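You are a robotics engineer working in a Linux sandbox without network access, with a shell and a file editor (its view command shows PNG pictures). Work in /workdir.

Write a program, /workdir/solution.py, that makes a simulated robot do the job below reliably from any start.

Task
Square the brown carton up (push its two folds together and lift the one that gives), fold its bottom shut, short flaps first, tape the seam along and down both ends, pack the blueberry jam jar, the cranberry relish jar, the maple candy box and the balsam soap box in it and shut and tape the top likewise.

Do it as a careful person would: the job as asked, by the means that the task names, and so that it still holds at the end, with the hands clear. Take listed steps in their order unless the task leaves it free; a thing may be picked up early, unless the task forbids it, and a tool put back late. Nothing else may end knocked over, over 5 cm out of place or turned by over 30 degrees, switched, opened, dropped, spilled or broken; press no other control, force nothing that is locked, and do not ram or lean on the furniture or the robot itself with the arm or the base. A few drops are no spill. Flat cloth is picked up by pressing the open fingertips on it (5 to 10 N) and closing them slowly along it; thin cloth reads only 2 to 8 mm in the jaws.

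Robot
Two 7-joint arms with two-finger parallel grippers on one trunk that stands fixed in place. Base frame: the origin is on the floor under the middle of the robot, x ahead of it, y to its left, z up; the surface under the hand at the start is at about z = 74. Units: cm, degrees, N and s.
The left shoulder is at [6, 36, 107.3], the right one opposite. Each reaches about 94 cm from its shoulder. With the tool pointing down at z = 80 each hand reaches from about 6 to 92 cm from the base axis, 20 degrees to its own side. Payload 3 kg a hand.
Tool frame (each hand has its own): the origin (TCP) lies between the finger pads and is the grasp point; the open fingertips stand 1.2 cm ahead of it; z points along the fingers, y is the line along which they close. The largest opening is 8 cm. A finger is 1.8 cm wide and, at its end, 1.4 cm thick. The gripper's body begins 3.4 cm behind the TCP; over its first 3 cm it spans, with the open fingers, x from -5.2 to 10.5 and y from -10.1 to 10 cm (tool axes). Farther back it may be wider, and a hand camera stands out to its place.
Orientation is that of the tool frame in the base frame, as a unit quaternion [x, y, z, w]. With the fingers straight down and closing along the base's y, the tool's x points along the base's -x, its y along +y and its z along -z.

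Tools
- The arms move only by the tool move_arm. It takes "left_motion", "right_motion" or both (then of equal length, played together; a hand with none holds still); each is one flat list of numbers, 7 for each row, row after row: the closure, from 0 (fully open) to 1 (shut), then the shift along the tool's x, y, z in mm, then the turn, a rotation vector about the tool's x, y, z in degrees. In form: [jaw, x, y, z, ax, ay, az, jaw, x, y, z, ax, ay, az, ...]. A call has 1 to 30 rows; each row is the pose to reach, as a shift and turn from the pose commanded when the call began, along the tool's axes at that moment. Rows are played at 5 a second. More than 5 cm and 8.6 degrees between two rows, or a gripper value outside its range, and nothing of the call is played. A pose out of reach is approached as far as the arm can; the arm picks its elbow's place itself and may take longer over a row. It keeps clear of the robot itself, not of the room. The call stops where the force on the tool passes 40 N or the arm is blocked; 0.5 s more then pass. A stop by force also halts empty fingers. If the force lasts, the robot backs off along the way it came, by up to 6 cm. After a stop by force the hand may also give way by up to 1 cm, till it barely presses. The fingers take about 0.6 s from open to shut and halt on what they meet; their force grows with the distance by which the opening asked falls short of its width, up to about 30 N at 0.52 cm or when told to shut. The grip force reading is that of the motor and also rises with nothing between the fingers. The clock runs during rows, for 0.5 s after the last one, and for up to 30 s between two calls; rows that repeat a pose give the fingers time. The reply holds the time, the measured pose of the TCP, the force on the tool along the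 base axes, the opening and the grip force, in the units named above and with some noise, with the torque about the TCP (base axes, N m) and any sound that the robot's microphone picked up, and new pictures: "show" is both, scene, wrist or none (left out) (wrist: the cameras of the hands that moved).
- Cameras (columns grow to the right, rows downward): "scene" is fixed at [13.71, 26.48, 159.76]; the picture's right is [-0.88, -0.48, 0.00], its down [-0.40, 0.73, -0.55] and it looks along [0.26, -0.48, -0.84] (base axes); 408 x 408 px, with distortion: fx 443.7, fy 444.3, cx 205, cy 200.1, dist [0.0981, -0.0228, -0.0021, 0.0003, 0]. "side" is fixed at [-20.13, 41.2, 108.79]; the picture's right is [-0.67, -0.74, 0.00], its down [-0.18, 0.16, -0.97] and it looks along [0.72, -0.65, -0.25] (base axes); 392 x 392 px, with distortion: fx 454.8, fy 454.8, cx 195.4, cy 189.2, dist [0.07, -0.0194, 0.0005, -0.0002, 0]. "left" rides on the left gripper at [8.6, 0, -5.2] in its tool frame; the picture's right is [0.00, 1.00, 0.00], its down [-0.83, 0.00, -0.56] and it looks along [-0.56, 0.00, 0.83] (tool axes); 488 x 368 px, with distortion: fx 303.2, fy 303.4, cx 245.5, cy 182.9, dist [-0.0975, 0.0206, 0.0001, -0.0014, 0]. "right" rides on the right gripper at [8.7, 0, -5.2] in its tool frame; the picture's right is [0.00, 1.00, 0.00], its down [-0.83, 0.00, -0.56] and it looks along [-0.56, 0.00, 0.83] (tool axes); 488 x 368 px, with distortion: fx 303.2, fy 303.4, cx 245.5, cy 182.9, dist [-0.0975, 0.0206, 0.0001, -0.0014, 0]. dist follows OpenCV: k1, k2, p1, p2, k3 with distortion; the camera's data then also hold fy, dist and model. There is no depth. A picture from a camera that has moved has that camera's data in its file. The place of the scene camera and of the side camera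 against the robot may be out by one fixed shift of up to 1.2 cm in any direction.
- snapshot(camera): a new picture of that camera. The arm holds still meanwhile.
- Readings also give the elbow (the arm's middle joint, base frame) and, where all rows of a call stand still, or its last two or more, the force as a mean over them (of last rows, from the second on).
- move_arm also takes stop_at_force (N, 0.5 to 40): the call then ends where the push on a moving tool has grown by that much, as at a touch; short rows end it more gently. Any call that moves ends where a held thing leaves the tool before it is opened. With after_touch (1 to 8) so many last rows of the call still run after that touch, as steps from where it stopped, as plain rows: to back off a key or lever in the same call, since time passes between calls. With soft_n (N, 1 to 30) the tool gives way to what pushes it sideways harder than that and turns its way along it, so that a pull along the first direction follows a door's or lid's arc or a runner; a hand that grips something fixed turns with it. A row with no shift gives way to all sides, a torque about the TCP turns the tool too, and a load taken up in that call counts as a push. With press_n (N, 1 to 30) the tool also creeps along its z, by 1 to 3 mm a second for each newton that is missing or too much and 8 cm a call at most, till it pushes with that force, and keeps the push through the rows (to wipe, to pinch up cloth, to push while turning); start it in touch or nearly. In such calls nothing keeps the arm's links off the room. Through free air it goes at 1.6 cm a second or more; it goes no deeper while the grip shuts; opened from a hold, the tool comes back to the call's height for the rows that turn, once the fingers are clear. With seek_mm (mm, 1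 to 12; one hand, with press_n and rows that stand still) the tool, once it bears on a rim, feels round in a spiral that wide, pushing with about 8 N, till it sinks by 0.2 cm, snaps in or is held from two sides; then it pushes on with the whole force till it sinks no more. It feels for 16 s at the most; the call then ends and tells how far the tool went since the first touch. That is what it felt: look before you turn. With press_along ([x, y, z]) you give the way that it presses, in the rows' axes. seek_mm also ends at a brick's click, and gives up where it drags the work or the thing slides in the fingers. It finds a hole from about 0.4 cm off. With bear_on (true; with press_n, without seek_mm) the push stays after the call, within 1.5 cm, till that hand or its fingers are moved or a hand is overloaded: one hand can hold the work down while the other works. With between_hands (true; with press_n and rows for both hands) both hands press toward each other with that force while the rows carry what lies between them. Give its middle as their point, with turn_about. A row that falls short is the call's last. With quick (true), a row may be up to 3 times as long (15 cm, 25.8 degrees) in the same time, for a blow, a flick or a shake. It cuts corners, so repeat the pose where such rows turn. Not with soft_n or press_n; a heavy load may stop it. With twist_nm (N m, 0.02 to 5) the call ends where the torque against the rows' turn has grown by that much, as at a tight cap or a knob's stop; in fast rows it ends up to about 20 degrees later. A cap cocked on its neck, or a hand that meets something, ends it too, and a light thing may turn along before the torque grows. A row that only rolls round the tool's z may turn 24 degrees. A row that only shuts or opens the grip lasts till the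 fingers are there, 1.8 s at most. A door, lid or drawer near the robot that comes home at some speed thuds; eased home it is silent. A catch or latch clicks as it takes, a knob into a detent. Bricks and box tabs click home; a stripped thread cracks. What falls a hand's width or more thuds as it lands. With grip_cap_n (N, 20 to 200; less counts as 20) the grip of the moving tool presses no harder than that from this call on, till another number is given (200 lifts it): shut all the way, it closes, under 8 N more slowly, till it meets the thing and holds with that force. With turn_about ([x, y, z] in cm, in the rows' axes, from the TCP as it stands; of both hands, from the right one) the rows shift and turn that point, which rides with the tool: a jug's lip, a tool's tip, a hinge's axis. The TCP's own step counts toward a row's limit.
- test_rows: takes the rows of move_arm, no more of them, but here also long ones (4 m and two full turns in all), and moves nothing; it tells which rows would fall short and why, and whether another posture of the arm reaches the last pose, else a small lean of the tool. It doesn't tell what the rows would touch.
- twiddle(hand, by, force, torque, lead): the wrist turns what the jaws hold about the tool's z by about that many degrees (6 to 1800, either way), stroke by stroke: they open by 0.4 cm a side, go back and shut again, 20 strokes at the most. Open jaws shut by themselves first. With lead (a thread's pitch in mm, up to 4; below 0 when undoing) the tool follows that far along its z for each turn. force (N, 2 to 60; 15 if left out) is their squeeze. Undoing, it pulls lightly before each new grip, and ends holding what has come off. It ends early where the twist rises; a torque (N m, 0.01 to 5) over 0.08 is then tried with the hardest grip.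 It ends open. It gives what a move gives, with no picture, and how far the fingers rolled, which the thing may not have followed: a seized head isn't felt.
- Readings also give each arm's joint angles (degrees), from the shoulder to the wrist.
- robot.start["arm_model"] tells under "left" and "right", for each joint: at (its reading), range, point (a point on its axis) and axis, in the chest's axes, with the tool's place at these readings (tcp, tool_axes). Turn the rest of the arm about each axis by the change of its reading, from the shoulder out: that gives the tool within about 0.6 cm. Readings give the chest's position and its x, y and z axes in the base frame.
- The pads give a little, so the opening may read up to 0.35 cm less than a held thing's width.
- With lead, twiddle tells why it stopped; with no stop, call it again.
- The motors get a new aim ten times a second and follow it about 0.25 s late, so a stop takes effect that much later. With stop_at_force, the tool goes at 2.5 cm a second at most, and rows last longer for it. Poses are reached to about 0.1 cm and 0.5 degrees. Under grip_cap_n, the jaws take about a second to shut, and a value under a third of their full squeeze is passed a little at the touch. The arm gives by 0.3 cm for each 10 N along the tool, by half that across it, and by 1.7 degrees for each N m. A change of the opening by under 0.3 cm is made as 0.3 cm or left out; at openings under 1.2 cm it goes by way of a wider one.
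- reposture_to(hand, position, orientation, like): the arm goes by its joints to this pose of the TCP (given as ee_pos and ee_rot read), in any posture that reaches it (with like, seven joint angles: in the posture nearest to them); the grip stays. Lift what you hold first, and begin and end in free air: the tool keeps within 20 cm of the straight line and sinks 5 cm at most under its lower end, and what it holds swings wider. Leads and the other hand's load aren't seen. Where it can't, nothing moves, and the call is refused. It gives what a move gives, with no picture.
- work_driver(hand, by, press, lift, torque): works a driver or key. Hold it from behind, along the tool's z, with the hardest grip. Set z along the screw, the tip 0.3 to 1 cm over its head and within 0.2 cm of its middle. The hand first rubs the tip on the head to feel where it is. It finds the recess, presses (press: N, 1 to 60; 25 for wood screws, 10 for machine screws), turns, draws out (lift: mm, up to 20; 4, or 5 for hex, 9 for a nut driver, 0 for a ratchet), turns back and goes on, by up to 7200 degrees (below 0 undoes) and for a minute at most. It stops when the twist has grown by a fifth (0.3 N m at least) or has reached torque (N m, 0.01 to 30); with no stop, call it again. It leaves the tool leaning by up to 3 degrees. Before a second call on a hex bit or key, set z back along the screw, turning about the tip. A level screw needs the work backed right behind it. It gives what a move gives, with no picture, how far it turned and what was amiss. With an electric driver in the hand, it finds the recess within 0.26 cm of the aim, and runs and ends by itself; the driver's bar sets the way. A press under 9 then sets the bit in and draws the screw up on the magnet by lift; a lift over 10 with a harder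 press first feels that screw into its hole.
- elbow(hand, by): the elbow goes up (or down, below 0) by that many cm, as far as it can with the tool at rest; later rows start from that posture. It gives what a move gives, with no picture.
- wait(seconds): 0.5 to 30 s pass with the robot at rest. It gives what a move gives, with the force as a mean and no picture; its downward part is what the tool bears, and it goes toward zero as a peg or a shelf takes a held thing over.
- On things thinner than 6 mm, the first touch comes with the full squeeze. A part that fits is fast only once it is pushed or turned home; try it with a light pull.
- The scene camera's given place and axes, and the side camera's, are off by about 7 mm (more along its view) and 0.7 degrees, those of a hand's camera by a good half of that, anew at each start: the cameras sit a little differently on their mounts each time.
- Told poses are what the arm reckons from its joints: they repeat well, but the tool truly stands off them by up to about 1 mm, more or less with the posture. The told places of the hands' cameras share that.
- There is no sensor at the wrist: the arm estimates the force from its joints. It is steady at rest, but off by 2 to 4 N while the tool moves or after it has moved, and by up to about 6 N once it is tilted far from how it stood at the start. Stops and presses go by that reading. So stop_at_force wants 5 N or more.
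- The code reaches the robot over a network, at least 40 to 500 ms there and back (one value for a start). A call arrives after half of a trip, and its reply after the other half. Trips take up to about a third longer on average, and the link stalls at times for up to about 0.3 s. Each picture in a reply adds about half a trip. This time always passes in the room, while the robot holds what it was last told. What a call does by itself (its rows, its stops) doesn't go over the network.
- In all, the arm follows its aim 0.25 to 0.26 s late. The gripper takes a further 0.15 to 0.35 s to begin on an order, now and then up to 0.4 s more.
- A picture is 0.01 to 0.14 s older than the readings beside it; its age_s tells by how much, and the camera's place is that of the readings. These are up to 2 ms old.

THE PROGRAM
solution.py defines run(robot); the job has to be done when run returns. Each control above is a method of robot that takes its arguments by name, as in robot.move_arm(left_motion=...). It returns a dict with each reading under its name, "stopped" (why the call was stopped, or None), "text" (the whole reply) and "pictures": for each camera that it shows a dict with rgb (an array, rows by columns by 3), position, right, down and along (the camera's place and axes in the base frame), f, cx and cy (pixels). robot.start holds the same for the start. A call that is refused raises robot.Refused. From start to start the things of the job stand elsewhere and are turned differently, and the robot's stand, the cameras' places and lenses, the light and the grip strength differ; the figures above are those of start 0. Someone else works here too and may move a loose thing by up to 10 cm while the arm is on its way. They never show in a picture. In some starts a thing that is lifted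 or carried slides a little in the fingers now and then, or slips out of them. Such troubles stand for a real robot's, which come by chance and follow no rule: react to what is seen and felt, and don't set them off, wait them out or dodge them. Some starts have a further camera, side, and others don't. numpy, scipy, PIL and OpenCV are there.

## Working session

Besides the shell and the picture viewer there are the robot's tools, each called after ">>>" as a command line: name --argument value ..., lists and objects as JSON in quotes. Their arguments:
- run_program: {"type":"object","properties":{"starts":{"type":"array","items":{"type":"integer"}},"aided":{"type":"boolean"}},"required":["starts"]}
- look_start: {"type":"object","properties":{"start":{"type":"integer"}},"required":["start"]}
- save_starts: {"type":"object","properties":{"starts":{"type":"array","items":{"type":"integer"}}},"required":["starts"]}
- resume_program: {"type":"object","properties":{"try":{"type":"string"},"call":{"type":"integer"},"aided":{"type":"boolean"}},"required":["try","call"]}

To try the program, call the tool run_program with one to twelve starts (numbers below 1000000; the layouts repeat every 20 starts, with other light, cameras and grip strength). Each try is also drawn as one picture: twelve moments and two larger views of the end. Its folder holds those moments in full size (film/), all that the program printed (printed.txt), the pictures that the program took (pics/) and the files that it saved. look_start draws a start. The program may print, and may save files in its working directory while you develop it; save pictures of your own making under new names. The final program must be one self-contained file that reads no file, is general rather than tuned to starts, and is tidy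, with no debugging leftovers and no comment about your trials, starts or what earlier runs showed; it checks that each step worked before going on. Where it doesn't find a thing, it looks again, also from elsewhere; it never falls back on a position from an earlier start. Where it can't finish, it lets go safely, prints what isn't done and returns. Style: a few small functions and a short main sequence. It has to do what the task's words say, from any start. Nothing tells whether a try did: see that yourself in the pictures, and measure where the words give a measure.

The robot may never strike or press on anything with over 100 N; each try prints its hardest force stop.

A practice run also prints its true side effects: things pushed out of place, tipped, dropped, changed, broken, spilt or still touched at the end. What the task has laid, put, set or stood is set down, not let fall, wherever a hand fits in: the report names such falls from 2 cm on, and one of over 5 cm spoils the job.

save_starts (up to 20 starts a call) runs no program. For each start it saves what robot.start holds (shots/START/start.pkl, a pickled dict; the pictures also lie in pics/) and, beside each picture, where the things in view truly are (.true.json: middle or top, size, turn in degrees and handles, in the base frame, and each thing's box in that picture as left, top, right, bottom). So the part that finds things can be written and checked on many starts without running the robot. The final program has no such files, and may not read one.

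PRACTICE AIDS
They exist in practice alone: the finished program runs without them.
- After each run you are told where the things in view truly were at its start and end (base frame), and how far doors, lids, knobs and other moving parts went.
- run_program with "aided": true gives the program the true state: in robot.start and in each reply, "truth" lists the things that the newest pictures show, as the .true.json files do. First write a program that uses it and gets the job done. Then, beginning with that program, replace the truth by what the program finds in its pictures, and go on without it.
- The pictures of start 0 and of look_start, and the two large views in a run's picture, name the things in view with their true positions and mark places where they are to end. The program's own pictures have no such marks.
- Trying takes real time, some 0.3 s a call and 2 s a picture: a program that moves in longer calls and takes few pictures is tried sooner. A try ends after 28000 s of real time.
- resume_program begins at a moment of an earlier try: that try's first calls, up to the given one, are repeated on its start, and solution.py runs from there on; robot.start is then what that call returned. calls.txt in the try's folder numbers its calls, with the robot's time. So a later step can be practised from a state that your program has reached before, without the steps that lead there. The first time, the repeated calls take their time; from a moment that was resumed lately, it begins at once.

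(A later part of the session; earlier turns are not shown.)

```bash
cd /workdir; cat src/p3.py
```

```text
# ---------------------------------------------------------------- the things on the table

# discs (x, y, radius) cover a thing's footprint; width is where it is gripped.
Thing = namedtuple('Thing', 'shape discs top length width hand')
GUN = 'tape gun'
THINGS = {
    GUN: Thing(Shape(np.r_[disc(3.6, 79.7, 3.65, 0.9), oblong(13, 2.2, 78, -8.8, -1.8)], 'red', 'not red'),
               vec((3.65, 0.9, 5.4), (13, -4, 2.6), (-14, -1.8, 1.6), (-10, -1.8, 1.6), (-5, -1.8, 1.6)), 79.8, 30.7, 2.2, 'right'),
    'maple candy box': Thing(Shape(oblong(9, 5, 77), 'warm', 'bare'), vec((-2.2, 0, 3), (2.2, 0, 3)), 77, 9, 5, 'left'),
    'balsam soap box': Thing(Shape(oblong(7.5, 4.8, 77), 'green', 'bare'), vec((-1.5, 0, 2.9), (1.5, 0, 2.9)), 77, 7.5, 4.8, 'left'),
    'cranberry relish jar': Thing(Shape(disc(2.7, 79.6), 'red', 'bare'), vec((0, 0, 2.7)), 79.6, 5.2, 5.2, 'left'),
    'blueberry jam jar': Thing(Shape(disc(2.7, 79.6), 'warm', 'bare'), vec((0, 0, 2.7)), 79.6, 5.2, 5.2, 'left'),
}
SHEET = Shape(oblong(37.2, 26.3, 74.9), 'warm', 'table')
ANYWHERE = vec(52, -15, 0, 0), vec(30, 58, 180, 0)
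NEARBY = vec(13, 13, 180, 0)
# The table's plane in cells of 1 cm.
CELLS = np.stack(np.meshgrid(np.arange(10., 95), np.arange(-90., 55), [TABLE], indexing='ij'), -1)[:, :, 0]


def cells_under(place, first, last, half_width):
    frame = Frame(place, TABLE)
    s, v = ((CELLS - frame.at(0, 0)) @ axis for axis in (frame.u, frame.t))
    return (s > first) & (s < last) & (abs(v) < half_width)


def cells_near(name, place, margin):
    discs = THINGS[name].discs
    gaps = np.linalg.norm((CELLS[:, :, None] - placed(discs, place)[0])[..., :2], axis=-1) - discs[:, 2]
    return gaps.min(-1) < margin


def room(cells, name, places):
    """How far a thing at each of these places stays from the marked cells."""
    discs = THINGS[name].discs
    index = np.moveaxis(placed(discs, places) - CELLS[0, 0], -1, 0)[:2]
    return (ndimage.map_coordinates(ndimage.distance_transform_edt(~cells), index, order=1) - discs[:, 2]).min(1)


def survey(rig, hands=HANDS):
    """Pictures of the whole table."""
    views = []
    for x, pitch in ((44, 34), (54, 14)):
        rig.attempt({h: [camera_at(vec(x, {'left': 10, 'right': -44}[h], 120), 180, pitch)] for h in hands}, step=4.5)
        views += [rig.view(h) for h in hands]
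    return views


def find_sheet(views, guess, spread):
    """The flat carton's place, with the slots of its upper layer toward its left end, or None."""
    place, score = fit(views, SHEET, guess, spread)
    grid = np.array([(s, v, 74.8) for v in (-11, -9, -7, 7, 9, 11) for s in np.arange(-5, -2, 0.1)])
    dark = []
    for flip in (0, 180):
        light = [v.sample(v.light, placed(grid, place + vec(0, 0, flip, 0))).reshape(6, -1) for v in views]
        dark.append(np.median(np.vstack([1 - (a.min(1) + 0.01) / (np.median(a, 1) + 0.01) for a in light]), 1).max())
    place[2] = wrap(place[2] + 180 * np.argmax(dark) + 90) - 90
    return place if score > 0.4 else None


class Scene:
    """What is known of the table and the things on it."""

    def __init__(self):
        self.places = {}            # of the gun and the goods
        self.carton = self.work = None      # the carton's place, and where it is folded and taped
        self.edge = self.free = None        # the table's near edge and its bare cells
        self.held = self.grasp = None       # what is carried, and the pose in which it was gripped
        self.gun_home = None        # where the gun belongs, while it is elsewhere

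    def others(self, name):
        return {other: place for other, place in self.places.items() if other != name}

    def taken(self, name):
        return [point for other, place in self.others(name).items() for point in placed(THINGS[other].discs, place)[0]]

    def search(self, rig, name, views=()):
        """Finds a thing anywhere on the table, from new viewpoints where these views do not show it."""
        hand = THINGS[name].hand
        for eye in (None, vec(46, 20, 118), vec(62, 4, 118), vec(38, 0, 118), vec(60, 26, 118)):
            if eye is not None:
                eye = eye if hand == 'left' else vec(eye[0], -eye[1] - 36, eye[2])
                views = [rig.look(hand, eye, azimuth(hand, eye) + 120)]
            if views:
                place, score = fit(views, THINGS[name].shape, *ANYWHERE, self.taken(name), slack=1.2)
                if score > 0.6:
                    self.places[name] = place
                    return
        raise Trouble(f'the {name} is not in sight')

    def inspect(self, rig, name, bearing=100):
        """Looks straight down at a thing, following it if it has been moved. Returns the view."""
        thing, from_aside = THINGS[name], False
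        for _ in range(6):
            guess = self.places[name]
            eye = Frame(guess, 105).at(-8 * from_aside, -3 * from_aside)
            view = rig.look(thing.hand, eye, azimuth(thing.hand, eye) + bearing)
            place, score = fit([view], thing.shape, guess, NEARBY, self.taken(name))
            if score < 0.6:
                from_aside = not from_aside         # glare can bleach its top
                if not from_aside:
                    self.search(rig, name)
                continue
            self.places[name] = place
            if norm((place - guess)[:2]) < 3:
                return view
        raise Trouble(f'the {name} is not to be made out')

    def calibrate(self, rig, name):
        """Finds how far a wrist camera is out sideways, by seeing one thing from two directions."""
        hand = THINGS[name].hand
        for _ in range(3):
            seen = [(self.inspect(rig, name, bearing).axes[:2, :2], self.places[name][:2]) for bearing in (140, 60)]
            error = np.linalg.solve(seen[0][0] - seen[1][0], seen[0][1] - seen[1][1])
            if norm(error) < 1.3:
                rig.offset[hand][:2] -= error
                self.places[name][:2] -= seen[1][0] @ error
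                return
        raise Trouble(f'the {hand} camera sees the {name} in two places')


def look_round(rig, scene):
    """Finds the things, maps the table and chooses the work place."""
    rig.rest(*HANDS)
    views = survey(rig)
    scene.carton = find_sheet(views, *ANYWHERE)
    if scene.carton is None:
        views += [rig.look(h, vec(50, -18 * SIDE[h] - 10, 126), 150) for h in HANDS]
        scene.carton = find_sheet(views, *ANYWHERE)
    if scene.carton is None:
        raise Trouble('the flat carton is not in sight')
    for name in THINGS:
        scene.search(rig, name, views)
    bare = np.max([v.sample(v.masks['bare'], CELLS) for v in views], 0) > 0.5
    bare |= cells_under(scene.carton, -19, 19, 13.5) & (bare.sum(1) > 25)[:, None]
    scene.edge = CELLS[np.flatnonzero(bare[:45].sum(1) < 30).max(initial=0), 0, 0] + 0.5
    for name, place in scene.places.items():
        bare |= cells_near(name, place, 2.5)
    scene.free = ndimage.binary_closing(bare, iterations=2) & (CELLS[..., 0] > scene.edge)
    scene.calibrate(rig, GUN)
    scene.calibrate(rig, min(scene.others(GUN), key=lambda name: norm(scene.places[name][:2] - (45, 15))))
    scene.work = work_place(scene.edge)


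def work_place(edge):
    """Where both arms reach the standing carton well, clear of the table's edge and of each other."""
    return vec(42.3, -25, -111, 0) + max(0, edge - 36.8) * vec(1, -1, -1.4, 0)


def work_zone(place):
    """The room that the carton's flaps need, the hands at its ends, and the wrist that takes the gun up beside it."""
    return cells_under(place, -19, 19, 15) | cells_under(place, 0, 27, 4) | cells_under(vec(42, place[1], -90), 0, 22, 21)


# ---------------------------------------------------------------- taking and setting down

def grasps(name, place, to_pack):
    """Ways to grip a thing. Goods for packing are held so that the hand need not go deep into the carton."""
    thing = THINGS[name]
    if name == GUN:
        return [Pose(Frame(place, 76.7).at(-4.5, -1.8), pitched(place[2] + 180, -15), 0.4)]
    if 'jar' in name:
        return [Pose(at_height(place, 79.8), pitched(azimuth('left', place) + a, 18), 0) for a in (80, 50, 110, 20, 140)]
    yaws = sorted((place[2], place[2] + 180), key=lambda yaw: abs(wrap(yaw - azimuth('left', place) - 125)))
    back, pitch = (thing.length / 2 - 0.7, 35) if to_pack else (0, 0)
    return [Pose(at_height(place, 76.9) - heading(yaw) * back, pitched(yaw, pitch), 1 - (thing.width + 1.7) / 8) for yaw in yaws]


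def clearance(scene, name, grasp):
    """How far the hand's low parts stay from the other things, counted up to 0.5 cm; less if the wrist leans off the table."""
    finger = 4 * (1 - grasp.jaw) + 0.7
    parts = [(0, -finger, 1.2, 1), (0, finger, 1.2, 1), (-4.4, 0, -3.4, 1.6), (-1.5, -7.5, -3.7, 2.5), (-1.5, 7.5, -3.7, 2.5)]
    wrist = at_height(grasp.p - grasp.R[:, 2] * 20, TABLE)
    behind = ~scene.free & (CELLS[..., 0] > scene.edge + 30)
    gaps = [-1 if behind[np.linalg.norm(CELLS - wrist, axis=-1) < 1].any() else 0.5]
    for other, place in scene.others(name).items():
        for *local, radius in parts:
            point = grasp.p + grasp.R @ local
            if point[2] < THINGS[other].top + 0.8:
                discs = THINGS[other].discs
                gaps.append(min(np.linalg.norm((placed(discs, place)[0] - point)[:, :2], axis=1) - discs[:, 2]) - radius)
    return min(gaps)


def holds(rig, name):
    return abs(rig.opening(THINGS[name].hand) - THINGS[name].width) < 0.55


def take(rig, scene, name, to_pack=False):
    """Grips a thing and lifts it a little."""
    thing, hand = THINGS[name], THINGS[name].hand
    failures = 0
    for _ in range(6):
        scene.inspect(rig, name)
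        options = sorted(grasps(name, scene.places[name], to_pack), key=lambda g: -round(clearance(scene, name, g), 1))
        grasp = options[failures % len(options)]
        if rig.attempt({hand: [raised(grasp, 14), raised(grasp, 7)]}):
            failures += 1
        elif match([rig.view(hand)], thing.shape, scene.places[name])[0] > 0.25:
            if rig.attempt({hand: [grasp]}, step=1, stop_at_force=14):
                failures += 1
            else:
                rig.jaws([hand], 1, 200 if name == GUN else 20)
                if holds(rig, name) and not rig.attempt({hand: [Pose(grasp.p + Z * 2)]}, step=1) and holds(rig, name):
                    scene.held, scene.grasp = name, grasp
                    if name == GUN and scene.gun_home is None:
                        scene.gun_home = scene.places[GUN]
                    return
                rig.attempt({hand: [Pose(grasp.p)]}, step=1, stop_at_force=8)
                rig.jaws([hand], grasp.jaw)
        rig.attempt({hand: [rig.here(hand, Z * 9)]})
    raise Trouble(f'the {name} could not be gripped')


def carry(rig, scene, *way, step=2.5, swing=6):
    """Carries what is held along a way, and makes sure that it is still there."""
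    name, hand = scene.held, THINGS[scene.held].hand
    problem = rig.attempt({hand: [pose._replace(jaw=1) for pose in way]}, step, swing)
    if problem:
        rig.wait(1)
    if not holds(rig, name):
        scene.held = None
        rig.jaws([hand], scene.grasp.jaw)
        rig.rest(hand)
        raise Slip(name, fallen=True)
    if problem:
        raise Trouble(problem)


def lower(rig, scene, pose):
    """Lowers what is held to a pose, or till it bears on something. Returns how far over the pose it ends."""
    hand = THINGS[scene.held].hand
    rig.attempt({hand: [pose._replace(jaw=1)]}, step=0.4, stop_at_force=14)
    return rig.aim[hand].p[2] - pose.p[2]


def release(rig, scene, pose):
    hand = THINGS[scene.held].hand
    rig.jaws([hand], pose.jaw)
    scene.held = None
    rig.go(hand, rig.here(hand, Z * 4), Pose(at_height(pose.p, 97)), step=2.5)


def lay_down(rig, scene, place, height):
    """Carries what is held at some height to a place on the table and sets it down there."""
    name, grasp, old = scene.held, scene.grasp, scene.places[scene.held]
    spin = turn(Z, place[2] - old[2])
    goal = Pose(at_height(place, 0) + spin @ (grasp.p - at_height(old, 0)), spin @ grasp.R, grasp.jaw)
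    carry(rig, scene, raised(goal, height), raised(goal, 3))
    lower(rig, scene, goal)
    release(rig, scene, goal)
    scene.places[name] = place
    if place is scene.gun_home:
        scene.gun_home = None


def take_back(rig, scene, *way_back):
    """Lays what sits badly in the jaws where it was taken from, so that it can be gripped anew."""
    name = scene.held
    carry(rig, scene, *way_back)
    lay_down(rig, scene, scene.places[name], 10)
    raise Slip(name, fallen=False)


def spare_place(scene, name, zone, wish):
    """A place for a thing out of the zone: the one wished for, or else the nearest roomy one on the table."""
    if room(zone, name, wish)[0] > 0:
        return wish
    places = np.c_[CELLS[..., :2].reshape(-1, 2), np.tile(wish[2:], (CELLS[..., 0].size, 1))]
    within_reach = abs(reach(THINGS[name].hand, places) - 56) < 16
    to_border = room(~scene.free, name, places)
    to_others = np.min([room(cells_near(*other, 0), name, places) for other in scene.others(name).items()], 0, initial=99)
    good = within_reach & (to_border > 1.5) & (to_others > 2.5) & (room(zone, name, places) > 1)
    cost = np.hypot(*(places - wish)[:, :2].T) + 8 * np.maximum(0, 5.5 - to_others) + 4 * np.maximum(0, 5 - to_border)
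    if not good.any():
        raise Trouble(f'there is no room to put the {name} aside')
    return places[good][cost[good].argmin()]


def put_aside(rig, scene, name, zone):
    if room(zone, name, scene.places[name])[0] <= 0:
        rig.rest('left' if name == GUN else 'right')
        take(rig, scene, name)
        carry(rig, scene, raised(scene.grasp, 7.5))
        lay_down(rig, scene, spare_place(scene, name, zone, scene.places[name]), 7.5)


# ---------------------------------------------------------------- after a slip

# The gun's parts in the frame of its handle.
HANDLE = Shape(oblong(12.5, 2.8, 77.5), 'red', 'not red')
COCKED = Shape(np.array([(x, y, z - 1.1 * x, *out) for x, y, z, *out in oblong(9.5, 3, 91)]), 'red', 'not red')     # sticking up
RIM = Shape(disc(5.35, 79.5, 12.45, 2.7)[2:9], 'not table', 'table')        # of the roll, hub up
TREAD = Shape(np.array([(12.5 + 5.35 * cos(a), 2.5 * side, 79.4 + 5.35 * sin(a), 0, side)
                        for side in (-1, 1) for a in range(30, 151, 15)]), 'warm', 'not warm')      # of the roll on edge


def find_handle(rig):
    """The place of the fallen gun's handle, heading for the roll, and whether it sticks up."""
    for eye in (vec(40, -62, 124), vec(32, -72, 120), vec(54, -44, 126), vec(52, -8, 126), vec(36, -34, 128), vec(36, -4, 126)):
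        place, score = fit([from_above(rig, eye)], HANDLE, vec(*eye[:2], 0, 0), vec(28, 28, 90, 0), slack=1.7, coarse=1.3)
        if score < 0.55:
            continue
        ahead = azimuth('right', place) + 150
        view = rig.look('right', at_height(place, 118), ahead + wrap(place[2] + 90 - ahead, 180))
        place, score = fit([view], HANDLE, place, vec(6, 6, 25, 0), slack=1.7, coarse=1.3)
        if score > 0.8:
            beyond = np.array([(x, y, 78) for x in range(7, 17) for y in range(-2, 3)])
            hub, tape, plate = view.masks['red'], view.masks['warm'] * (view.sat > 0.62), view.light * (1 - view.sat)
            body = np.max([hub, tape, plate], 0)
            place[2] += 180 * view.sample(body, placed(beyond, [place, place + vec(0, 0, 180, 0)])).sum(1).argmax()
            return place, False
        place, score = fit([view], COCKED, place, vec(7, 7, 180, 0), slack=1.7, coarse=1.3)
        if score > 0.88:
            return place, True
    raise Trouble(f'the {GUN} is not in sight')


def topple_gun(rig, place):
    """Pushes the gun whose handle sticks up onto its side, away from the robot."""
    frame, side = Frame(place, 87.5), np.copysign(1, -sin(place[2]))
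    rig.swing('right', Pose(frame.at(3.5, -6 * side, 22), pitched(place[2], -22)))
    rig.go('right', Pose(frame.at(3.5, -6 * side), jaw=1), Pose(frame.at(3.5, 7 * side, -1)), step=1, stop_at_force=12)


def tip_gun(rig, scene, place):
    """Takes the gun that stands on edge by its roll, turns it clear of the carton and tips it over at its old place."""
    old, over_handle = scene.places[GUN], abs(wrap(place[2] - azimuth('right', place) - 47)) < 158      # the wrist's range
    grasp = Pose(Frame(place, 82.8).at(12.5, 0), pitched(place[2] + 180 * over_handle), 0)
    clear, goal, R = Frame(scene.carton, 84.3).at(33, 14), Frame(old, 82.8).at(3.6, 0), pitched(old[2] + 180)
    rig.swing('right', raised(grasp, 26))
    rig.attempt({'right': [grasp]}, step=1, stop_at_force=12)
    if rig.aim['right'].p[2] < 85:
        rig.jaws(['right'], 1)
        rig.attempt({'right': [Pose(grasp.p + Z * 1.5), Pose(clear), Pose(R=R), Pose(goal + Z * 1.5),
                               Pose(goal, turn(heading(old[2]), 45) @ R)]}, step=1, swing=4)
        rig.jaws(['right'], 0)
        rig.go('right', rig.here('right', rig.aim['right'].R[:, 2] * -7), step=0.6)


def draw_clear(rig, scene, place):
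    """If the fallen gun lies too near the carton or the robot, presses on its roll and draws it away. Tells whether it did."""
    roll, from_grip = Frame(place, 78.5).at(12, 0), heading(place[2]) * 16
    cramped = cells_under(scene.carton + np.r_[from_grip, 0], -23, 23, 19) | cells_under(scene.carton, -21, 21, 17)
    cramped |= reach('right', CELLS - from_grip) < 35
    shifts = CELLS[~cramped & (ndimage.distance_transform_edt(scene.free) > 5)] - at_height(roll, TABLE)
    shift = min(shifts, key=norm)
    if norm(shift) > 2.5:
        rig.swing('right', Pose(roll + Z * 30, pitched(scene.carton[2] + 20, -8)))
        rig.attempt({'right': [Pose(roll, jaw=0.9)]}, step=1, stop_at_force=8)
        if rig.aim['right'].p[2] < 87.5:
            down = Z * np.clip((rig.force('right')[2] - 14) * 0.03, -0.5, 0.5)
            rig.attempt({'right': [rig.here('right', down), rig.here('right', down + shift)]}, step=1)
        rig.go('right', rig.here('right', Z * 4))
    return norm(shift) > 2.5


def hang_gun(rig, place, hub_up, skew):
    """Lifts the fallen gun by the end of its handle till it hangs, its hub away from the camera. Tells whether it does."""
    u = heading(place[2])
    grasp = Pose(at_height(place, 76.4) - u * (3.8 + 0.6 * hub_up), pitched(place[2] + 180 * hub_up + skew, 10), 0.3)
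    rig.swing('right', raised(grasp, 30))
    rig.go('right', grasp, step=1, stop_at_force=14)
    rig.jaws(['right'], 1, 20)
    if holds(rig, GUN):
        rig.attempt({'right': [Pose(grasp.p + u * out + Z * up) for out, up in ((2, 16), (7, 27), (10, 50))]}, step=2.5)
        rig.wait(1)
    return holds(rig, GUN)


def lay_from_hanging(rig, place):
    """Swings the hanging gun past plumb and lays it down."""
    u, yaw, end = heading(place[2]), place[2] + 180, Frame(place, 76.6).at(-13, -1.8)
    rig.swing('right', Pose(at_height(end + u * 12, 126), pitched(yaw)))
    rig.go('right', Pose(end + u * 12 + Z * 33, pitched(yaw, 30)), Pose(R=pitched(yaw, -15)), swing=5)
    rig.go('right', *[Pose(end + u * 18 * (1 - cos(a)) + Z * 29.5 * sin(a), pitched(yaw, -a / 5))
                      for a in (70, 55, 30, 10, 0)], step=1.2)


def right_gun(rig, scene):
    """Lays the fallen gun, hub up, about where it was taken from."""
    old = scene.places[GUN]
    for skew in (0, 0, 0, 12, -12, 0, 0):
        with suppress(Trouble):
            place, cocked = find_handle(rig)
            hub_up = match([rig.seen], RIM, place, 1.5)[0] > 0.5
            on_edge, score = fit([rig.seen], TREAD, place, vec(1.5, 1.5, 8, 0), slack=1.4, coarse=1.3)
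            DEV('gun', place, hub_up, score)
            if cocked:
                topple_gun(rig, place)
            elif score > 0.75:
                tip_gun(rig, scene, on_edge)
            elif hub_up and norm(Frame(place, 0).at(8.8, 3.8) - at_height(old, 0)) < 8 and abs(wrap(place[2] - old[2])) < 30:
                return
            elif not draw_clear(rig, scene, place) and hang_gun(rig, place, hub_up, skew):
                lay_from_hanging(rig, old)
        if holds(rig, GUN):
            rig.attempt({'right': [Pose(at_height(rig.aim['right'].p, 76.6))]}, step=1, stop_at_force=9)
        rig.attempt({'right': [Pose(jaw=0.3)] * 6})
        rig.rest('right')
    raise Trouble(f'the {GUN} cannot be taken up again')


def again(step, rig, scene, *arguments):
    """Does a step that carries something, and begins it anew where the thing slips out."""
    for _ in range(5):
        try:
            return step(rig, scene, *arguments)
        except Slip as slip:
            print(f'{slip}; it is taken up again')
            rig.rest(*HANDS)
            if slip.name == GUN and slip.fallen:
                right_gun(rig, scene)
                rig.rest('right')
    return step(rig, scene, *arguments)
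```

```bash
cd /workdir; cat src/p0.py src/p1.py src/p2.py
```

```text
"""Sets a flat carton up, tapes its bottom, packs four goods in it and tapes its top.

Units are cm, degrees and N, in the robot's base frame.
"""
from collections import namedtuple
from contextlib import suppress
from itertools import zip_longest

import cv2
import numpy as np
from scipy import ndimage
from scipy.spatial.transform import Rotation

X, Y, Z = np.eye(3)
HANDS = ('left', 'right')
SIDE = {'left': -1, 'right': 1}     # the end of the carton that each hand works at
TABLE = 74.0


class Trouble(Exception):
    """A step did not work."""


class Slip(Trouble):
    """What was carried has slid in the fingers, or has left them and fallen."""

    def __init__(self, name, fallen):
        super().__init__(f'the {name} slipped')
        self.name, self.fallen = name, fallen


# ---------------------------------------------------------------- geometry

def vec(*values):
    return np.array(values, float)


def sin(angle):
    return np.sin(np.radians(angle))


def cos(angle):
    return np.cos(np.radians(angle))


def wrap(angle, period=360):
    return (angle + period / 2) % period - period / 2


def norm(v):
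    return float(np.linalg.norm(v))


def heading(yaw):
    return vec(cos(yaw), sin(yaw), 0)


def at_height(point, z):
    return vec(point[0], point[1], z)


def turn(axis, angle):
    return Rotation.from_rotvec(axis / norm(axis) * np.radians(angle)).as_matrix()


def rotvec(R):
    return np.degrees(Rotation.from_matrix(R).as_rotvec())


def tool_axes(z, x):
    """The orientation with the fingers along z and the camera's side toward x."""
    z = z / norm(z)
    y = np.cross(z, x)
    y /= norm(y)
    return np.column_stack([np.cross(y, z), y, z])


def pitched(yaw, pitch=0):
    """Fingers down, the camera's side toward yaw and raised by pitch."""
    return tool_axes(heading(yaw) * sin(pitch) - Z * cos(pitch), heading(yaw))


class Frame:
    """A carton's frame: s runs along it from its left end to its right, v across it away from the robot."""

    def __init__(self, place, z):
        self.place, self.z = place, z
        self.u, self.t = heading(place[2]), heading(place[2] + 90)

    def at(self, s, v, z=0):
        return at_height(self.place, self.z + z) + self.u * s + self.t * v


# ---------------------------------------------------------------- vision

class View:
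    """A picture with its camera and its colour masks."""

    def __init__(self, picture, gains, offset):
        self.axes = np.column_stack([picture[k] for k in ('right', 'down', 'along')])
        self.eye = vec(*picture['position']) + self.axes @ offset
        self.focal = vec(picture['f'], picture['fy'])
        self.middle = vec(picture['cx'], picture['cy'])
        self.dist = vec(*picture['dist'])
        rgb = cv2.GaussianBlur((picture['rgb'] * gains / 255).astype(np.float32), (0, 0), 0.8)
        hue, sat, light = cv2.split(cv2.cvtColor(rgb, cv2.COLOR_RGB2HSV))
        hue, self.sat, self.light = (hue + 60) % 360 - 60, sat, light
        self.tint = rgb / (rgb.sum(-1, keepdims=True) + 0.01)
        masks = {'warm': (hue > 11) & (hue < 80) & (sat > 0.05),
                 'red': (hue > -35) & (hue < 14) & (sat > np.where(light > 0.9, 0.13, 0.22)) & (sat * light > 0.04),
                 'green': (hue > 65) & (hue < 182) & (sat > 0.1)}
        masks = {k: cv2.morphologyEx(m.astype(np.float32), cv2.MORPH_CLOSE, np.ones((5, 5)))
                 for k, m in masks.items()}
        masks['table'] = ((hue > 178) & (hue < 280) & (sat > 0.06) & (light > 0.12)).astype(np.float32)
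        masks.update({'not ' + k: 1 - m for k, m in masks.items()})
        rows, columns = np.indices(hue.shape)
        fingers = (rows - self.middle[1] > 0.2 * self.focal[1]) & (abs(columns - self.middle[0]) > 0.3 * self.focal[0])
        masks['bare'] = masks['table'] * ~fingers
        self.masks = {k: cv2.GaussianBlur(m, (0, 0), 1.5) for k, m in masks.items()}

    def pixels(self, points):
        local = (points - self.eye) @ self.axes
        flat = np.clip(local[..., :2] / np.maximum(local[..., 2:], 1e-3), -1.5, 1.5)
        x, y = flat[..., 0], flat[..., 1]
        k1, k2, p1, p2, k3 = self.dist
        r = x * x + y * y
        gain = 1 + r * (k1 + r * (k2 + r * k3))
        bent = np.stack([x * gain + 2 * p1 * x * y + p2 * (r + 2 * x * x),
                         y * gain + 2 * p2 * x * y + p1 * (r + 2 * y * y)], -1)
        return (bent * self.focal + self.middle).astype(np.float32)

    def sample(self, image, points):
        """The image's values at a table of points in space; 0 outside the picture."""
        return cv2.remap(image, self.pixels(points), None, cv2.INTER_LINEAR)


def white_balance(picture):
    """Colour gains that take most of a camera's cast out, judged by the blue table top."""
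    rgb = cv2.blur(picture['rgb'], (5, 5)).reshape(-1, 3) + 1.0
    rgb = rgb[rgb.max(1) > 60]
    blue = rgb[:, 2] / rgb[:, 0]
    table = np.median(rgb[blue > np.quantile(blue, 0.7)], 0)
    return (vec(0.8, 1, 1.22) * table[1] / table) ** 0.6


# An outline has rows of x, y, z and the outward normal's x, y, in the thing's own frame.
Shape = namedtuple('Shape', 'outline colour around')


def disc(radius, z, x=0, y=0):
    return np.array([(x + radius * cos(a), y + radius * sin(a), z, cos(a), sin(a)) for a in range(0, 360, 15)])


def oblong(length, width, z, x=0, y=0):
    ends = [(x + s * length / 2, y + k * width, z, s, 0) for s in (-1, 1) for k in np.linspace(-0.4, 0.4, 7)]
    sides = [(x + k * length, y + s * width / 2, z, 0, s) for s in (-1, 1) for k in np.linspace(-0.44, 0.44, 9)]
    return np.array(ends + sides)


def placed(points, places):
    """Points of a thing in the base frame, for each place (x, y, yaw, shear)."""
    x, y, yaw, shear = np.atleast_2d(places).T[:, :, None]
    u = np.stack([cos(yaw), sin(yaw), 0 * yaw], -1)
    v = np.stack([-sin(yaw + shear), cos(yaw + shear), 0 * yaw], -1)
    return np.stack([x, y, 0 * x], -1) + u * points[:, :1] + v * points[:, 1:2] + Z * points[:, 2:3]


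def match(views, shape, places, margin=0.5):
    """For each place, the share of the outline that has the thing's colour inside and its surroundings' outside."""
    points, step = shape.outline[:, :3], np.c_[shape.outline[:, 3:], np.zeros(len(shape.outline))] * margin
    inside, outside = placed(points - step, places), placed(points + step, places)
    seen = [v.sample(v.masks[shape.colour], inside) * v.sample(v.masks[shape.around], outside) for v in views]
    return np.max(seen, 0).mean(1)


def fit(views, shape, guess, spread, taken=(), slack=0.8, coarse=3):
    """The place within about spread of guess, and off the taken points, that matches best, and its match."""
    random = np.random.default_rng(0)
    size = np.abs(shape.outline[:, :2]).max()
    places = guess + random.uniform(-1, 1, (12000, 4)) * spread
    for margin in np.geomspace(min(size / 2, coarse), slack / 2, 10):
        score = match(views, shape, places, margin)
        for point in taken:
            score[np.hypot(*(places[:, :2] - point[:2]).T) < 4.5] = 0
        best = places[np.argsort(-score)[:40]]
        scatter = np.minimum(spread, vec(1, 1, 60 / size, 60 / size) * margin)
        places = best.repeat(25, 0) + random.normal(size=(1000, 4)) * scatter * random.random((1000, 1)) ** 2
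    return best[0], match(views, shape, best[0], slack)[0]


# ---------------------------------------------------------------- the arms

# A pose of a tool; what is left out stays as it is.
Pose = namedtuple('Pose', 'p R jaw', defaults=(None, None, None))
CAMERA = vec(8.65, 0, -5.2)         # a wrist camera's place in its tool's frame
ASIDE = {'left': vec(46, 22, 110), 'right': vec(46, -56, 110)}
ELBOW_UP = {'left': (20, 15, 10, 115, 0, 65, 0), 'right': (-20, -15, -10, 115, 0, 65, 0)}


def raised(pose, by):
    return pose._replace(p=pose.p + Z * by)


def blend(a, b, share):
    """The pose at that share of the way from a to b."""
    spin = Rotation.from_rotvec(np.radians(rotvec(a.R.T @ b.R)) * share).as_matrix()
    return Pose(a.p + (b.p - a.p) * share, a.R @ spin, a.jaw + (b.jaw - a.jaw) * share)


def azimuth(hand, point):
    """The direction from the hand's shoulder to a point."""
    return np.degrees(np.arctan2(point[1] + 36 * SIDE[hand], point[0] - 6))


def reach(hand, points):
    """The level distances from the hand's shoulder to points."""
    return np.hypot(points[..., 0] - 6, points[..., 1] + 36 * SIDE[hand])


def camera_at(eye, yaw=180, pitch=34):
    """The pose that puts the wrist camera at eye; with this pitch it looks straight down."""
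    R = pitched(yaw, pitch)
    return Pose(eye - R @ CAMERA, R, 0)


def from_above(rig, eye):
    return rig.look('right', eye, azimuth('right', eye) + 150)


class Rig:
    """Moves the two tools through poses in the base frame and takes pictures with them."""

    def __init__(self, robot):
        self.robot, self.state = robot, robot.start
        self.aim = {h: self.measured(h, 0) for h in HANDS}
        self.gains, self.offset = {}, {h: np.zeros(3) for h in HANDS}
        self.seen, self.heard = None, ''

    def measured(self, hand, jaw):
        return Pose(vec(*self.state[hand + '_ee_pos']), Rotation.from_quat(self.state[hand + '_ee_rot']).as_matrix(), jaw)

    def force(self, hand):
        return vec(*self.state[hand + '_contact_force'])

    def opening(self, hand):
        return self.state[hand + '_opening']

    def rows(self, ways, step, swing):
        """Cuts the hands' ways into rows of at most step cm and swing degrees, in time with each other."""
        rows = {h: [self.aim[h]] for h in ways}
        for goals in zip_longest(*ways.values(), fillvalue=Pose()):
            legs = {h: (rows[h][-1], Pose(*(a if b is None else b for a, b in zip(rows[h][-1], goal))))
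                    for h, goal in zip(ways, goals)}
            count = 1 + int(max(max(norm(b.p - a.p) / step, norm(rotvec(a.R.T @ b.R)) / swing) for a, b in legs.values()))
            for h, (a, b) in legs.items():
                rows[h] += [blend(a, b, k / count) for k in range(1, count + 1)]
        return {h: r[1:] for h, r in rows.items()}

    def play(self, rows, options):
        """Plays up to 30 rows. Returns why they were not carried out in full, or None."""
        motions = {}
        for h, poses in rows.items():
            p, R, _ = self.aim[h]
            motions[h + '_motion'] = [float(v) for q in poses for v in (q.jaw, *(R.T @ (q.p - p) * 10), *rotvec(R.T @ q.R))]
        try:
            self.state = self.robot.move_arm(**motions, **options)
        except self.robot.Refused as why:
            return f'a move was refused: {why}'
        self.aim.update({h: poses[-1] for h, poses in rows.items()})
        lines = self.state['text'].split('\n')
        self.heard += ''.join(line for line in lines if line.startswith('heard'))
        problem = self.state['stopped']
        for h in HANDS:
            now = self.measured(h, self.aim[h].jaw)
            short = [line for line in lines if line.startswith(h + ' hand out of reach')]
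            if short and (norm(now.p - self.aim[h].p) > 1 or norm(rotvec(now.R.T @ self.aim[h].R)) > 5):
                problem = problem or short[0]
            if short or (self.state['stopped'] and (h in rows or 'measured' in self.state['stopped'])):
                self.aim[h] = now
        return problem

    def attempt(self, ways, step=3.5, swing=8, **options):
        """Moves the hands along their ways. Returns why they did not get to the end, or None."""
        rows = self.rows(ways, step, swing)
        for first in range(0, len(rows[next(iter(ways))]), 30):
            problem = self.play({h: r[first:first + 30] for h, r in rows.items()}, options)
            if problem:
                return problem

    def move(self, ways, **options):
        problem = self.attempt(ways, **options)
        if problem:
            raise Trouble(problem)

    def go(self, hand, *way, **options):
        self.move({hand: way}, **options)

    def both(self, way, **options):
        """Moves both hands, each along way(hand)."""
        self.move({h: way(h) for h in HANDS}, **options)

    def here(self, hand, shift):
        return Pose(self.aim[hand].p + shift)

    def jaws(self, hands, jaw, force=200):
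        for h in hands:
            self.aim[h] = self.aim[h]._replace(jaw=jaw)
        self.move({h: [Pose()] * 6 for h in hands}, grip_cap_n=force)

    def wait(self, seconds):
        self.state = self.robot.wait(seconds=seconds)

    def swing(self, hand, pose, like=None):
        """Takes a hand through free air to a pose, by its joints and into a good posture; from higher up if need be."""
        for _ in range(4):
            with suppress(self.robot.Refused):
                self.state = self.robot.reposture_to(hand=hand, position=pose.p.tolist(), like=list(like or ELBOW_UP[hand]),
                                                     orientation=Rotation.from_matrix(pose.R).as_quat().tolist())
                break
            self.attempt({hand: [self.here(hand, vec(1, 0, 5))]})
        else:
            raise Trouble(f'the {hand} arm finds no way')
        self.aim[hand] = self.measured(hand, self.aim[hand].jaw)
        if self.state['stopped']:
            raise Trouble(self.state['stopped'])

    def resting(self, hand):
        return norm(self.aim[hand].p - ASIDE[hand]) < 0.5

    def rest(self, *hands):
        """Lifts hands over all things and puts them aside."""
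        hands = [h for h in hands if not self.resting(h)]
        lifts = {h: [Pose(at_height(self.aim[h].p, max(self.aim[h].p[2], 107)))] for h in hands}
        problem = lifts and self.attempt(lifts, step=4.5)
        if problem and min(self.aim[h].p[2] for h in hands) < (103 if self.state['stopped'] else 93):
            raise Trouble(problem)
        for h in hands:
            self.swing(h, Pose(ASIDE[h], pitched(180)))

    def view(self, hand):
        picture = self.robot.snapshot(camera=hand)['pictures'][hand]
        if hand not in self.gains:
            self.gains[hand] = white_balance(picture)
        self.seen = View(picture, self.gains[hand], self.offset[hand])
        return self.seen

    def look(self, hand, eye, yaw=180, pitch=34):
        """A picture from eye, or from as near to it as the arm gets."""
        self.attempt({hand: [camera_at(eye, yaw, pitch)]}, step=4.5)
        return self.view(hand)
```

```bash
cd /workdir; cat src/p5.py src/p7.py
```

```text
# ---------------------------------------------------------------- folding and taping

BOTTOM_UP, UPRIGHT = 92.65, 85.25       # the height of the upper flaps' hinges
ELBOW_OUT = (-55, 10, 35, 115, 0, 70, 50)       # keeps the right arm off the left hand while taping


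def outline(z):
    return Shape(oblong(22.7, 15.7, z), 'warm', 'not warm')


def find_box(rig, scene, z, shape=None, good=0.6):
    """Looks where the carton stands, shut or of the shape given. Returns its frame at the hinges' height z."""
    place = locate(rig, scene, shape or outline(z + 0.35), scene.carton * vec(1, 1, 1, 0), good=good)
    if place is None:
        raise Trouble('the carton is not as it should be')
    scene.carton = place
    return Frame(place, z)


def find_end(rig, scene, box):
    """Finds the carton by its right end wall, which looks the same however the long flaps stand."""
    foot = [(11.35, v, TABLE, 1, 0) for v in np.linspace(-6.5, 6.5, 12)]
    corners = [(11.35, 7.85 * side, z, 0, side) for side in (-1, 1) for z in np.linspace(TABLE + 1, box.z - 2, 9)]
    view = rig.look('right', box.at(27, 0, 24), box.place[2] + 250)
    place, score = fit([view], Shape(np.array(foot + corners), 'warm', 'table'), scene.carton, vec(6, 6, 15, 0))
    if score > 0.6:
        scene.carton = place


def patch(box, s, v, z):
    steps = np.linspace(-1.5, 1.5, 9)
    return np.array([[box.at(s + a, v + b, z) for a in steps] for b in steps])


def covered(view, box, *point):
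    """The share of a patch around this point of the carton's frame that shows card."""
    return view.sample(view.masks['warm'], patch(box, *point)).mean()


def flap_pose(box, hand, long, angle, face, gap=0):
    """Fingers on the outside (face 1) or the inside (face -1) of a flap that leans inward by angle."""
    inward = -SIDE[hand] * (box.t if long else box.u)
    station = SIDE[hand] * (2 - max(angle, 0) / 17)       # the hands pass each other as the long flaps come down
    hinge = box.at(station, 7.5 * SIDE[hand]) if long else box.at(11 * SIDE[hand], 0, -0.35)
    lean = 28 + (hand == 'right') * np.clip(face * angle / 5, 0, 12) if long else 35
    R = tool_axes(inward * sin(lean) - Z * cos(lean), -box.t)
    if hand == 'right' and not long:
        R = turn(box.u, -18) @ R
    along, normal = Z * cos(angle) + inward * sin(angle), face * (Z * sin(angle) - inward * cos(angle))
    steep = -R[:, 2] @ normal
    if steep > 0:       # the fingertips touch the flap's face
        length, off = 6.5 - min(2, 3 * steep), vec(0.9, 1.4) @ abs(normal @ R[:, :2])
    else:       # the fingers' sides touch its edge
        length, off = 6.5, ((0.9 if long else 1.9) - 1.1 * steep) / (-R[:, 2] @ along)
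    return Pose(hinge + along * length + normal * (off + gap + 0.35 * (face > 0)) - R[:, 2] * 1.2, R, 0 if long else 1)


def sweep(rig, box, long, face, angles, step=1, **options):
    """Both hands bend a pair of flaps through these angles. Returns why they stopped short, or None."""
    return rig.attempt({h: [flap_pose(box, h, long, a, face) for a in angles] for h in HANDS}, step=step, **options)


def tuck_pose(box, hand, angle, gap=0):
    """The inner one of the open fingers on a short flap, so that it can follow the flap into the carton."""
    inward = -SIDE[hand] * box.u
    R = turn(box.u, -22 * (hand == 'right')) @ tool_axes(inward * sin(12) - Z * cos(12), -box.t)
    along, normal = Z * cos(angle) + inward * sin(angle), Z * sin(angle) - inward * cos(angle)
    touch = box.at(11 * SIDE[hand], -2, -0.35) + along * (5 if angle < 75 else 3.6) + normal * (0.35 + gap)
    return Pose(touch - R @ vec(-0.9 * (hand == 'right'), SIDE[hand] * (5.4 if angle < 78 else 4), 1.2), R, 0)


def lift_pose(box, hand, angle, gap=0):
    """Fingers that reach in from the end under a short flap, and stay behind it as it comes up to angle."""
    outward = SIDE[hand] * box.u
    R = turn(box.u, -12 * (hand == 'right')) @ pitched(box.place[2] + 180, 50 * SIDE[hand])
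    along, normal = Z * cos(angle) - outward * sin(angle), Z * sin(angle) + outward * cos(angle)
    tips = box.at(11 * SIDE[hand], 0, -0.35) + along * 5.5 + normal * np.interp(angle, (-90, -70, -45), (3.4, 2, 1.25))
    return Pose(tips + outward * gap - R[:, 2] * 1.2, R, 1)


def raise_short(rig, box):
    """Gets under the spread short flaps and bends them in so far that they spring back to upright."""
    rig.both(lambda h: [raised(lift_pose(box, h, -90, 4), 12), lift_pose(box, h, -90, 4)])
    rig.both(lambda h: [lift_pose(box, h, a) for a in range(-90, 51, 10)], step=1.2)
    rig.both(lambda h: [lift_pose(box, h, 20), lift_pose(box, h, 0, 2), raised(lift_pose(box, h, 0, 4), 6)], step=1.5)


def fold_short(rig, box, extra):
    """Folds the short flaps in and holds them well past level so that they stay level. Fails if one sticks out."""
    rig.both(lambda h: [raised(tuck_pose(box, h, 0, 3), 8), tuck_pose(box, h, 0, 3)])
    angles = (0, 15, 30, 45, 60, 77, 79, 90, 105, 120, 135, 150)
    rig.both(lambda h: [tuck_pose(box, h, a) for a in (*angles, {'left': 165, 'right': 161}[h] + extra)], step=1)
    rig.wait(25)
    rig.both(lambda h: [tuck_pose(box, h, a) for a in (150, 130, 110, 90, 79)], step=1.5)
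    rig.both(lambda h: [rig.here(h, Z * 12 + box.u * SIDE[h] * 4)], step=2.5)
    rig.rest('left')
    view = from_above(rig, at_height(box.place, 125) - X * 4.5)
    rig.rest('right')
    return all(min(covered(view, box, 15 * end, v, 2) for v in (-5, 0, 5)) < 0.5 for end in (-1, 1))


def hold_pose(box, z, s=6, v=-0.3, skew=-25):
    """The left fingertips on the long flaps; as given, one on each side of the seam."""
    R = pitched(box.place[2] - 90 + skew, -50)
    return Pose(box.at(s, v, z + 0.35) - R @ vec(0.9, 0, 1.2), R, 0)


def hold_down(rig, box, *spot):
    """Bears on the long flaps with the left hand, at about 22 N, so that they stay shut and the carton stays put."""
    rig.go('left', hold_pose(box, -0.7, *spot), step=0.6)
    rig.go('left', rig.here('left', -Z * np.clip((22 - rig.force('left')[2]) * 0.04, -0.2, 0.8)))
    if rig.force('left')[2] < 8:
        raise Trouble('the left hand finds no flaps under it')


def fold_long(rig, box, start):
    """Folds the long flaps from the angle start and leaves the left hand on them. Fails if they catch."""
    def beside(hand, out, up):
        pose = flap_pose(box, hand, True, start, 1, 1.2)
        return pose._replace(p=pose.p + (box.t * SIDE[hand] * out + Z * up) * (start < 0))

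    rig.both(lambda h: [beside(h, 0, 0)._replace(p=box.at(13 * SIDE[h], 13 * SIDE[h], 11.5)),
                        beside(h, 2.5, 5), beside(h, 2.5, 0), beside(h, 0, 0)])
    if sweep(rig, box, True, 1, range(start, 41, 10), step=0.8, stop_at_force=15) or sweep(rig, box, True, 1, (50, 60, 70, 80, 88, 96)):
        rig.both(lambda h: [rig.here(h, box.t * SIDE[h] * 2 + Z), rig.here(h, box.t * SIDE[h] * 4 + Z * 8)])
        rig.rest(*HANDS)
        return False
    rig.go('left', rig.here('left', Z * 3), hold_pose(box, 2.5, v=-1), hold_pose(box, -0.4, v=-0.6), step=1, swing=6)
    rig.go('right', *[rig.here('right', Z * up + box.t * out) for up, out in ((0.6, 0.3), (2, 3), (12, 6))], step=1.5)
    hold_down(rig, box)
    return True


def hold_shut(rig, scene, z):
    """Makes sure that the left hand lies on the seam, folding the long flaps anew if not. Returns the carton's frame."""
    for _ in range(4):
        box = find_box(rig, scene, z, good=0.4)
        if norm((rig.aim['left'].p - hold_pose(box, 0).p)[:2]) < 2.2:
            return box
        rig.rest(*HANDS)
        fold_long(rig, box, 0)
    raise Trouble('the long flaps do not fold shut')


def gun_pose(box, s, z, slope, v=0):
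    """The grip on the gun that has the roller at (s, v, z) and the handle rising toward the right end by slope."""
    ahead, side = -box.u * cos(slope) - Z * sin(slope), Z * cos(slope) - box.u * sin(slope)
    under = np.cross(side, ahead)
    return Pose(box.at(s, v, z + 0.35) - ahead * 18.9 + side * 3.35 + under * 0.3,
                tool_axes(under * cos(16) + ahead * sin(16), -ahead), 1)


def gun_ways(grasp, box):
    """The way that turns the gun upright, low over the table beside the carton, and its way on to the left end."""
    flat, upright = raised(grasp, 4), gun_pose(box, 26, TABLE + 3.6 - box.z, 70, 13)
    turning = [raised(blend(flat, upright, share), 3.6 * sin(180 * share)) for share in np.linspace(0, 1, 5)]
    over = [gun_pose(box, *point) for point in ((8, 4, 90, 7), (-6, 4, 90, 7), (-15, 3, 100))]
    return turning + [gun_pose(box, 24, 3, 70, 9)], over


def check_seat(rig, scene, *way_back):
    """Lays the gun down again if it has slid in the jaws; when it sits right, its handle fills most of the picture."""
    view = rig.view('right')
    handle = np.maximum(view.masks['red'], view.light < 0.1)[:int(view.middle[1])]
    DEV('seat', handle.mean())
    if handle.mean() < 0.43:
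        take_back(rig, scene, *way_back)


def guide(rig, scene, box, way, step, push=0):
    """Takes the gun's roller through these points, each moved toward the right end by push."""
    carry(rig, scene, *[gun_pose(box, s + push, *rest) for s, *rest in way], step=step, swing=4)
    DEV('roll', way[-1], push, rig.opening('right'), rig.state['right_gripper_force'], 'T', round(box.t @ rig.state['right_wrist_torque'], 2), 'F', vec(box.u @ rig.force('right'), rig.force('right')[2]))


def tape_up(rig, scene, box):
    """Pushes the roller on the left end till the tape is heard to take, and rolls it up onto the flaps.

    The push keeps growing on the way, since the gun yields in the jaws and does not spring back.
    """
    guide(rig, scene, box, [(-14.5, -1, 108), (-13.4, -4.2, 117)], 1.5)
    for push, slope in ((0, 117), (0.3, 117), (0.6, 118), (0.8, 121), (0.9, 125)):
        guide(rig, scene, box, [(-11.85, -4.2, slope)] * 3, 0.4, push)
        if 'rip' in rig.heard:
            break
    guide(rig, scene, box, [(-11.4, -3, 116), (-11, -1.9, 107), (-10.6, -0.8, 96)], 0.6, push)
    guide(rig, scene, box, [(-10.45, 0, 85), (-10.3, 0.6, 76), (-10.2, 1.1, 70), (-10.1, 1.5, 70),
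                            (-9.8, 1.5, 70), (-9.5, 0.55, 70), (-8.9, 0.5, 72)], 0.45, push)


def tape_down(rig, scene, box):
    """Rolls the tape along the seam and round the edge of the right end."""
    guide(rig, scene, box, [(-5, 0.4, 66), (10.6, 0.4, 66)], 0.8)
    guide(rig, scene, box, [(11.4, 0.9, 68), (12.3, 0.9, 68), (12.9, 0.4, 68), (12.9, -0.3, 66),
                            (11.5, -0.8, 62), (11.4, -0.8, 32)], 0.75)
    guide(rig, scene, box, [(10.6, -0.6, 28), (10, -0.4, 25), (10, -2, 25)], 0.5)


def lay_tape(rig, scene, z):
    """Lays a strip up the left end, along the seam and down the right end. Tells whether it stayed in one piece."""
    box = hold_shut(rig, scene, z)
    rig.swing('right', camera_at(at_height(scene.places[GUN], 112), 90), ELBOW_OUT)
    take(rig, scene, GUN)
    up, over = gun_ways(scene.grasp, box)
    carry(rig, scene, up[0])
    check_seat(rig, scene)
    carry(rig, scene, *up, *over)
    check_seat(rig, scene, *over[::-1], *up[::-1])
    rig.heard = ''
    tape_up(rig, scene, box)
    rig.go('left', hold_pose(box, 2), hold_pose(box, 2, 2, -5.8, -12), step=1.5)
    hold_down(rig, box, 2, -5.8, -12)
    tape_down(rig, scene, box)
    whole = 'snap' not in rig.heard
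    guide(rig, scene, box, [(10, -4.5, 25)], 0.5)
    guide(rig, scene, box, [(15, -4.5, 25), (20, -4, 35)], 0.8)        # tears the strip off
    carry(rig, scene, *up[::-1])
    rig.go('left', rig.here('left', Z * 5), rig.here('left', Z * 13 - box.u * 12), step=2)
    return whole


def taped(rig, box):
    """Whether tape, which is more saturated than card, lies along the seam and down both ends."""
    for end, yaw, pitch in ((0, 270, 34), (-1, 195, 15), (1, 250, 34)):
        view = rig.look('right', box.at(24 * end, 0, 26), box.place[2] + yaw, pitch)
        track = [(11.35 * end, z) for z in (-1.2, -1.9, -2.6, -3.3)] if end else [(s, 0.35) for s in range(-10, 11, 2)]
        sat = view.sample(view.sat, np.array([[box.at(s, v, z) for v in (-4.5, -0.8, 0.8, 4.5)] for s, z in track]))
        DEV('contrast', sat[:, 1:3].min(1) - sat[:, ::3].mean(1))
        if (sat[:, 1:3].min(1) - sat[:, ::3].mean(1)).min() < 0.05:
            return False
    return True


def return_gun(rig, scene, zone):
    """Lays the gun where it belongs, or aside while that place is in the zone."""
    if scene.held is None:
        take(rig, scene, GUN)
        carry(rig, scene, raised(scene.grasp, 7.5))
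    lay_down(rig, scene, spare_place(scene, GUN, zone, scene.gun_home), 7.5)


def seal(rig, scene, z, start, zone):
    """Folds the upper flaps shut from the angle start, short ones first, and tapes them."""
    spread = start < 0
    for extra in (0, 4, 8, 8):
        box = Frame(scene.carton, z)
        rig.rest(*HANDS)
        if spread:
            raise_short(rig, box)
        spread = not fold_short(rig, box, extra)
        if not spread and fold_long(rig, box, start):
            break
        find_end(rig, scene, box)
    else:
        raise Trouble('the flaps do not fold shut')
    for tries_left in (3, 2, 1, 0):
        whole = again(lay_tape, rig, scene, z)
        again(return_gun, rig, scene, zone)
        rig.rest(*HANDS)
        if taped(rig, find_box(rig, scene, z)) and (whole or not tries_left):
            return
    raise Trouble('the tape does not lie along the seam and down both ends')


def seal_bottom(rig, scene):
    seal(rig, scene, BOTTOM_UP, 0, work_zone(scene.carton))


# ---------------------------------------------------------------- the job

STEPS = {'find the things': look_round,
         'square the carton up': square_up,
         'stand it bottom up': stand_up,
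         'make its corners square': true_up,
         'shut and tape its bottom': seal_bottom,
         'turn it over': turn_over,
         'open its top': open_top,
         'pack the goods': pack,
         'shut and tape its top': seal_top,
         'put the tape gun back': put_gun_back}


def let_go(rig, scene):
    """Puts back what is held and takes the hands clear."""
    with suppress(Trouble):
        if scene.held:
            hand = THINGS[scene.held].hand
            rig.attempt({hand: [Pose(at_height(rig.aim[hand].p, max(rig.aim[hand].p[2] + 8, 103)))]}, step=1)
            lay_down(rig, scene, scene.places[scene.held], 26)
    if scene.held:
        rig.attempt({THINGS[scene.held].hand: [rig.here(THINGS[scene.held].hand, -Z * 35)]}, step=0.5, stop_at_force=8)
    rig.attempt({h: [Pose(jaw=0)] * 4 + [rig.here(h, Z * 12)] for h in HANDS})
    with suppress(Trouble):
        rig.rest(*HANDS)


def run(robot):
    rig, scene = Rig(robot), Scene()
    for number, step in enumerate(STEPS.values()):
        try:
            step(rig, scene)
        except Trouble as why:
            print(f'Stopped: {why}. Not done: {", ".join(list(STEPS)[number:])}.')
            let_go(rig, scene)
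            return
    print('The carton is packed and taped at its bottom and top.')
```

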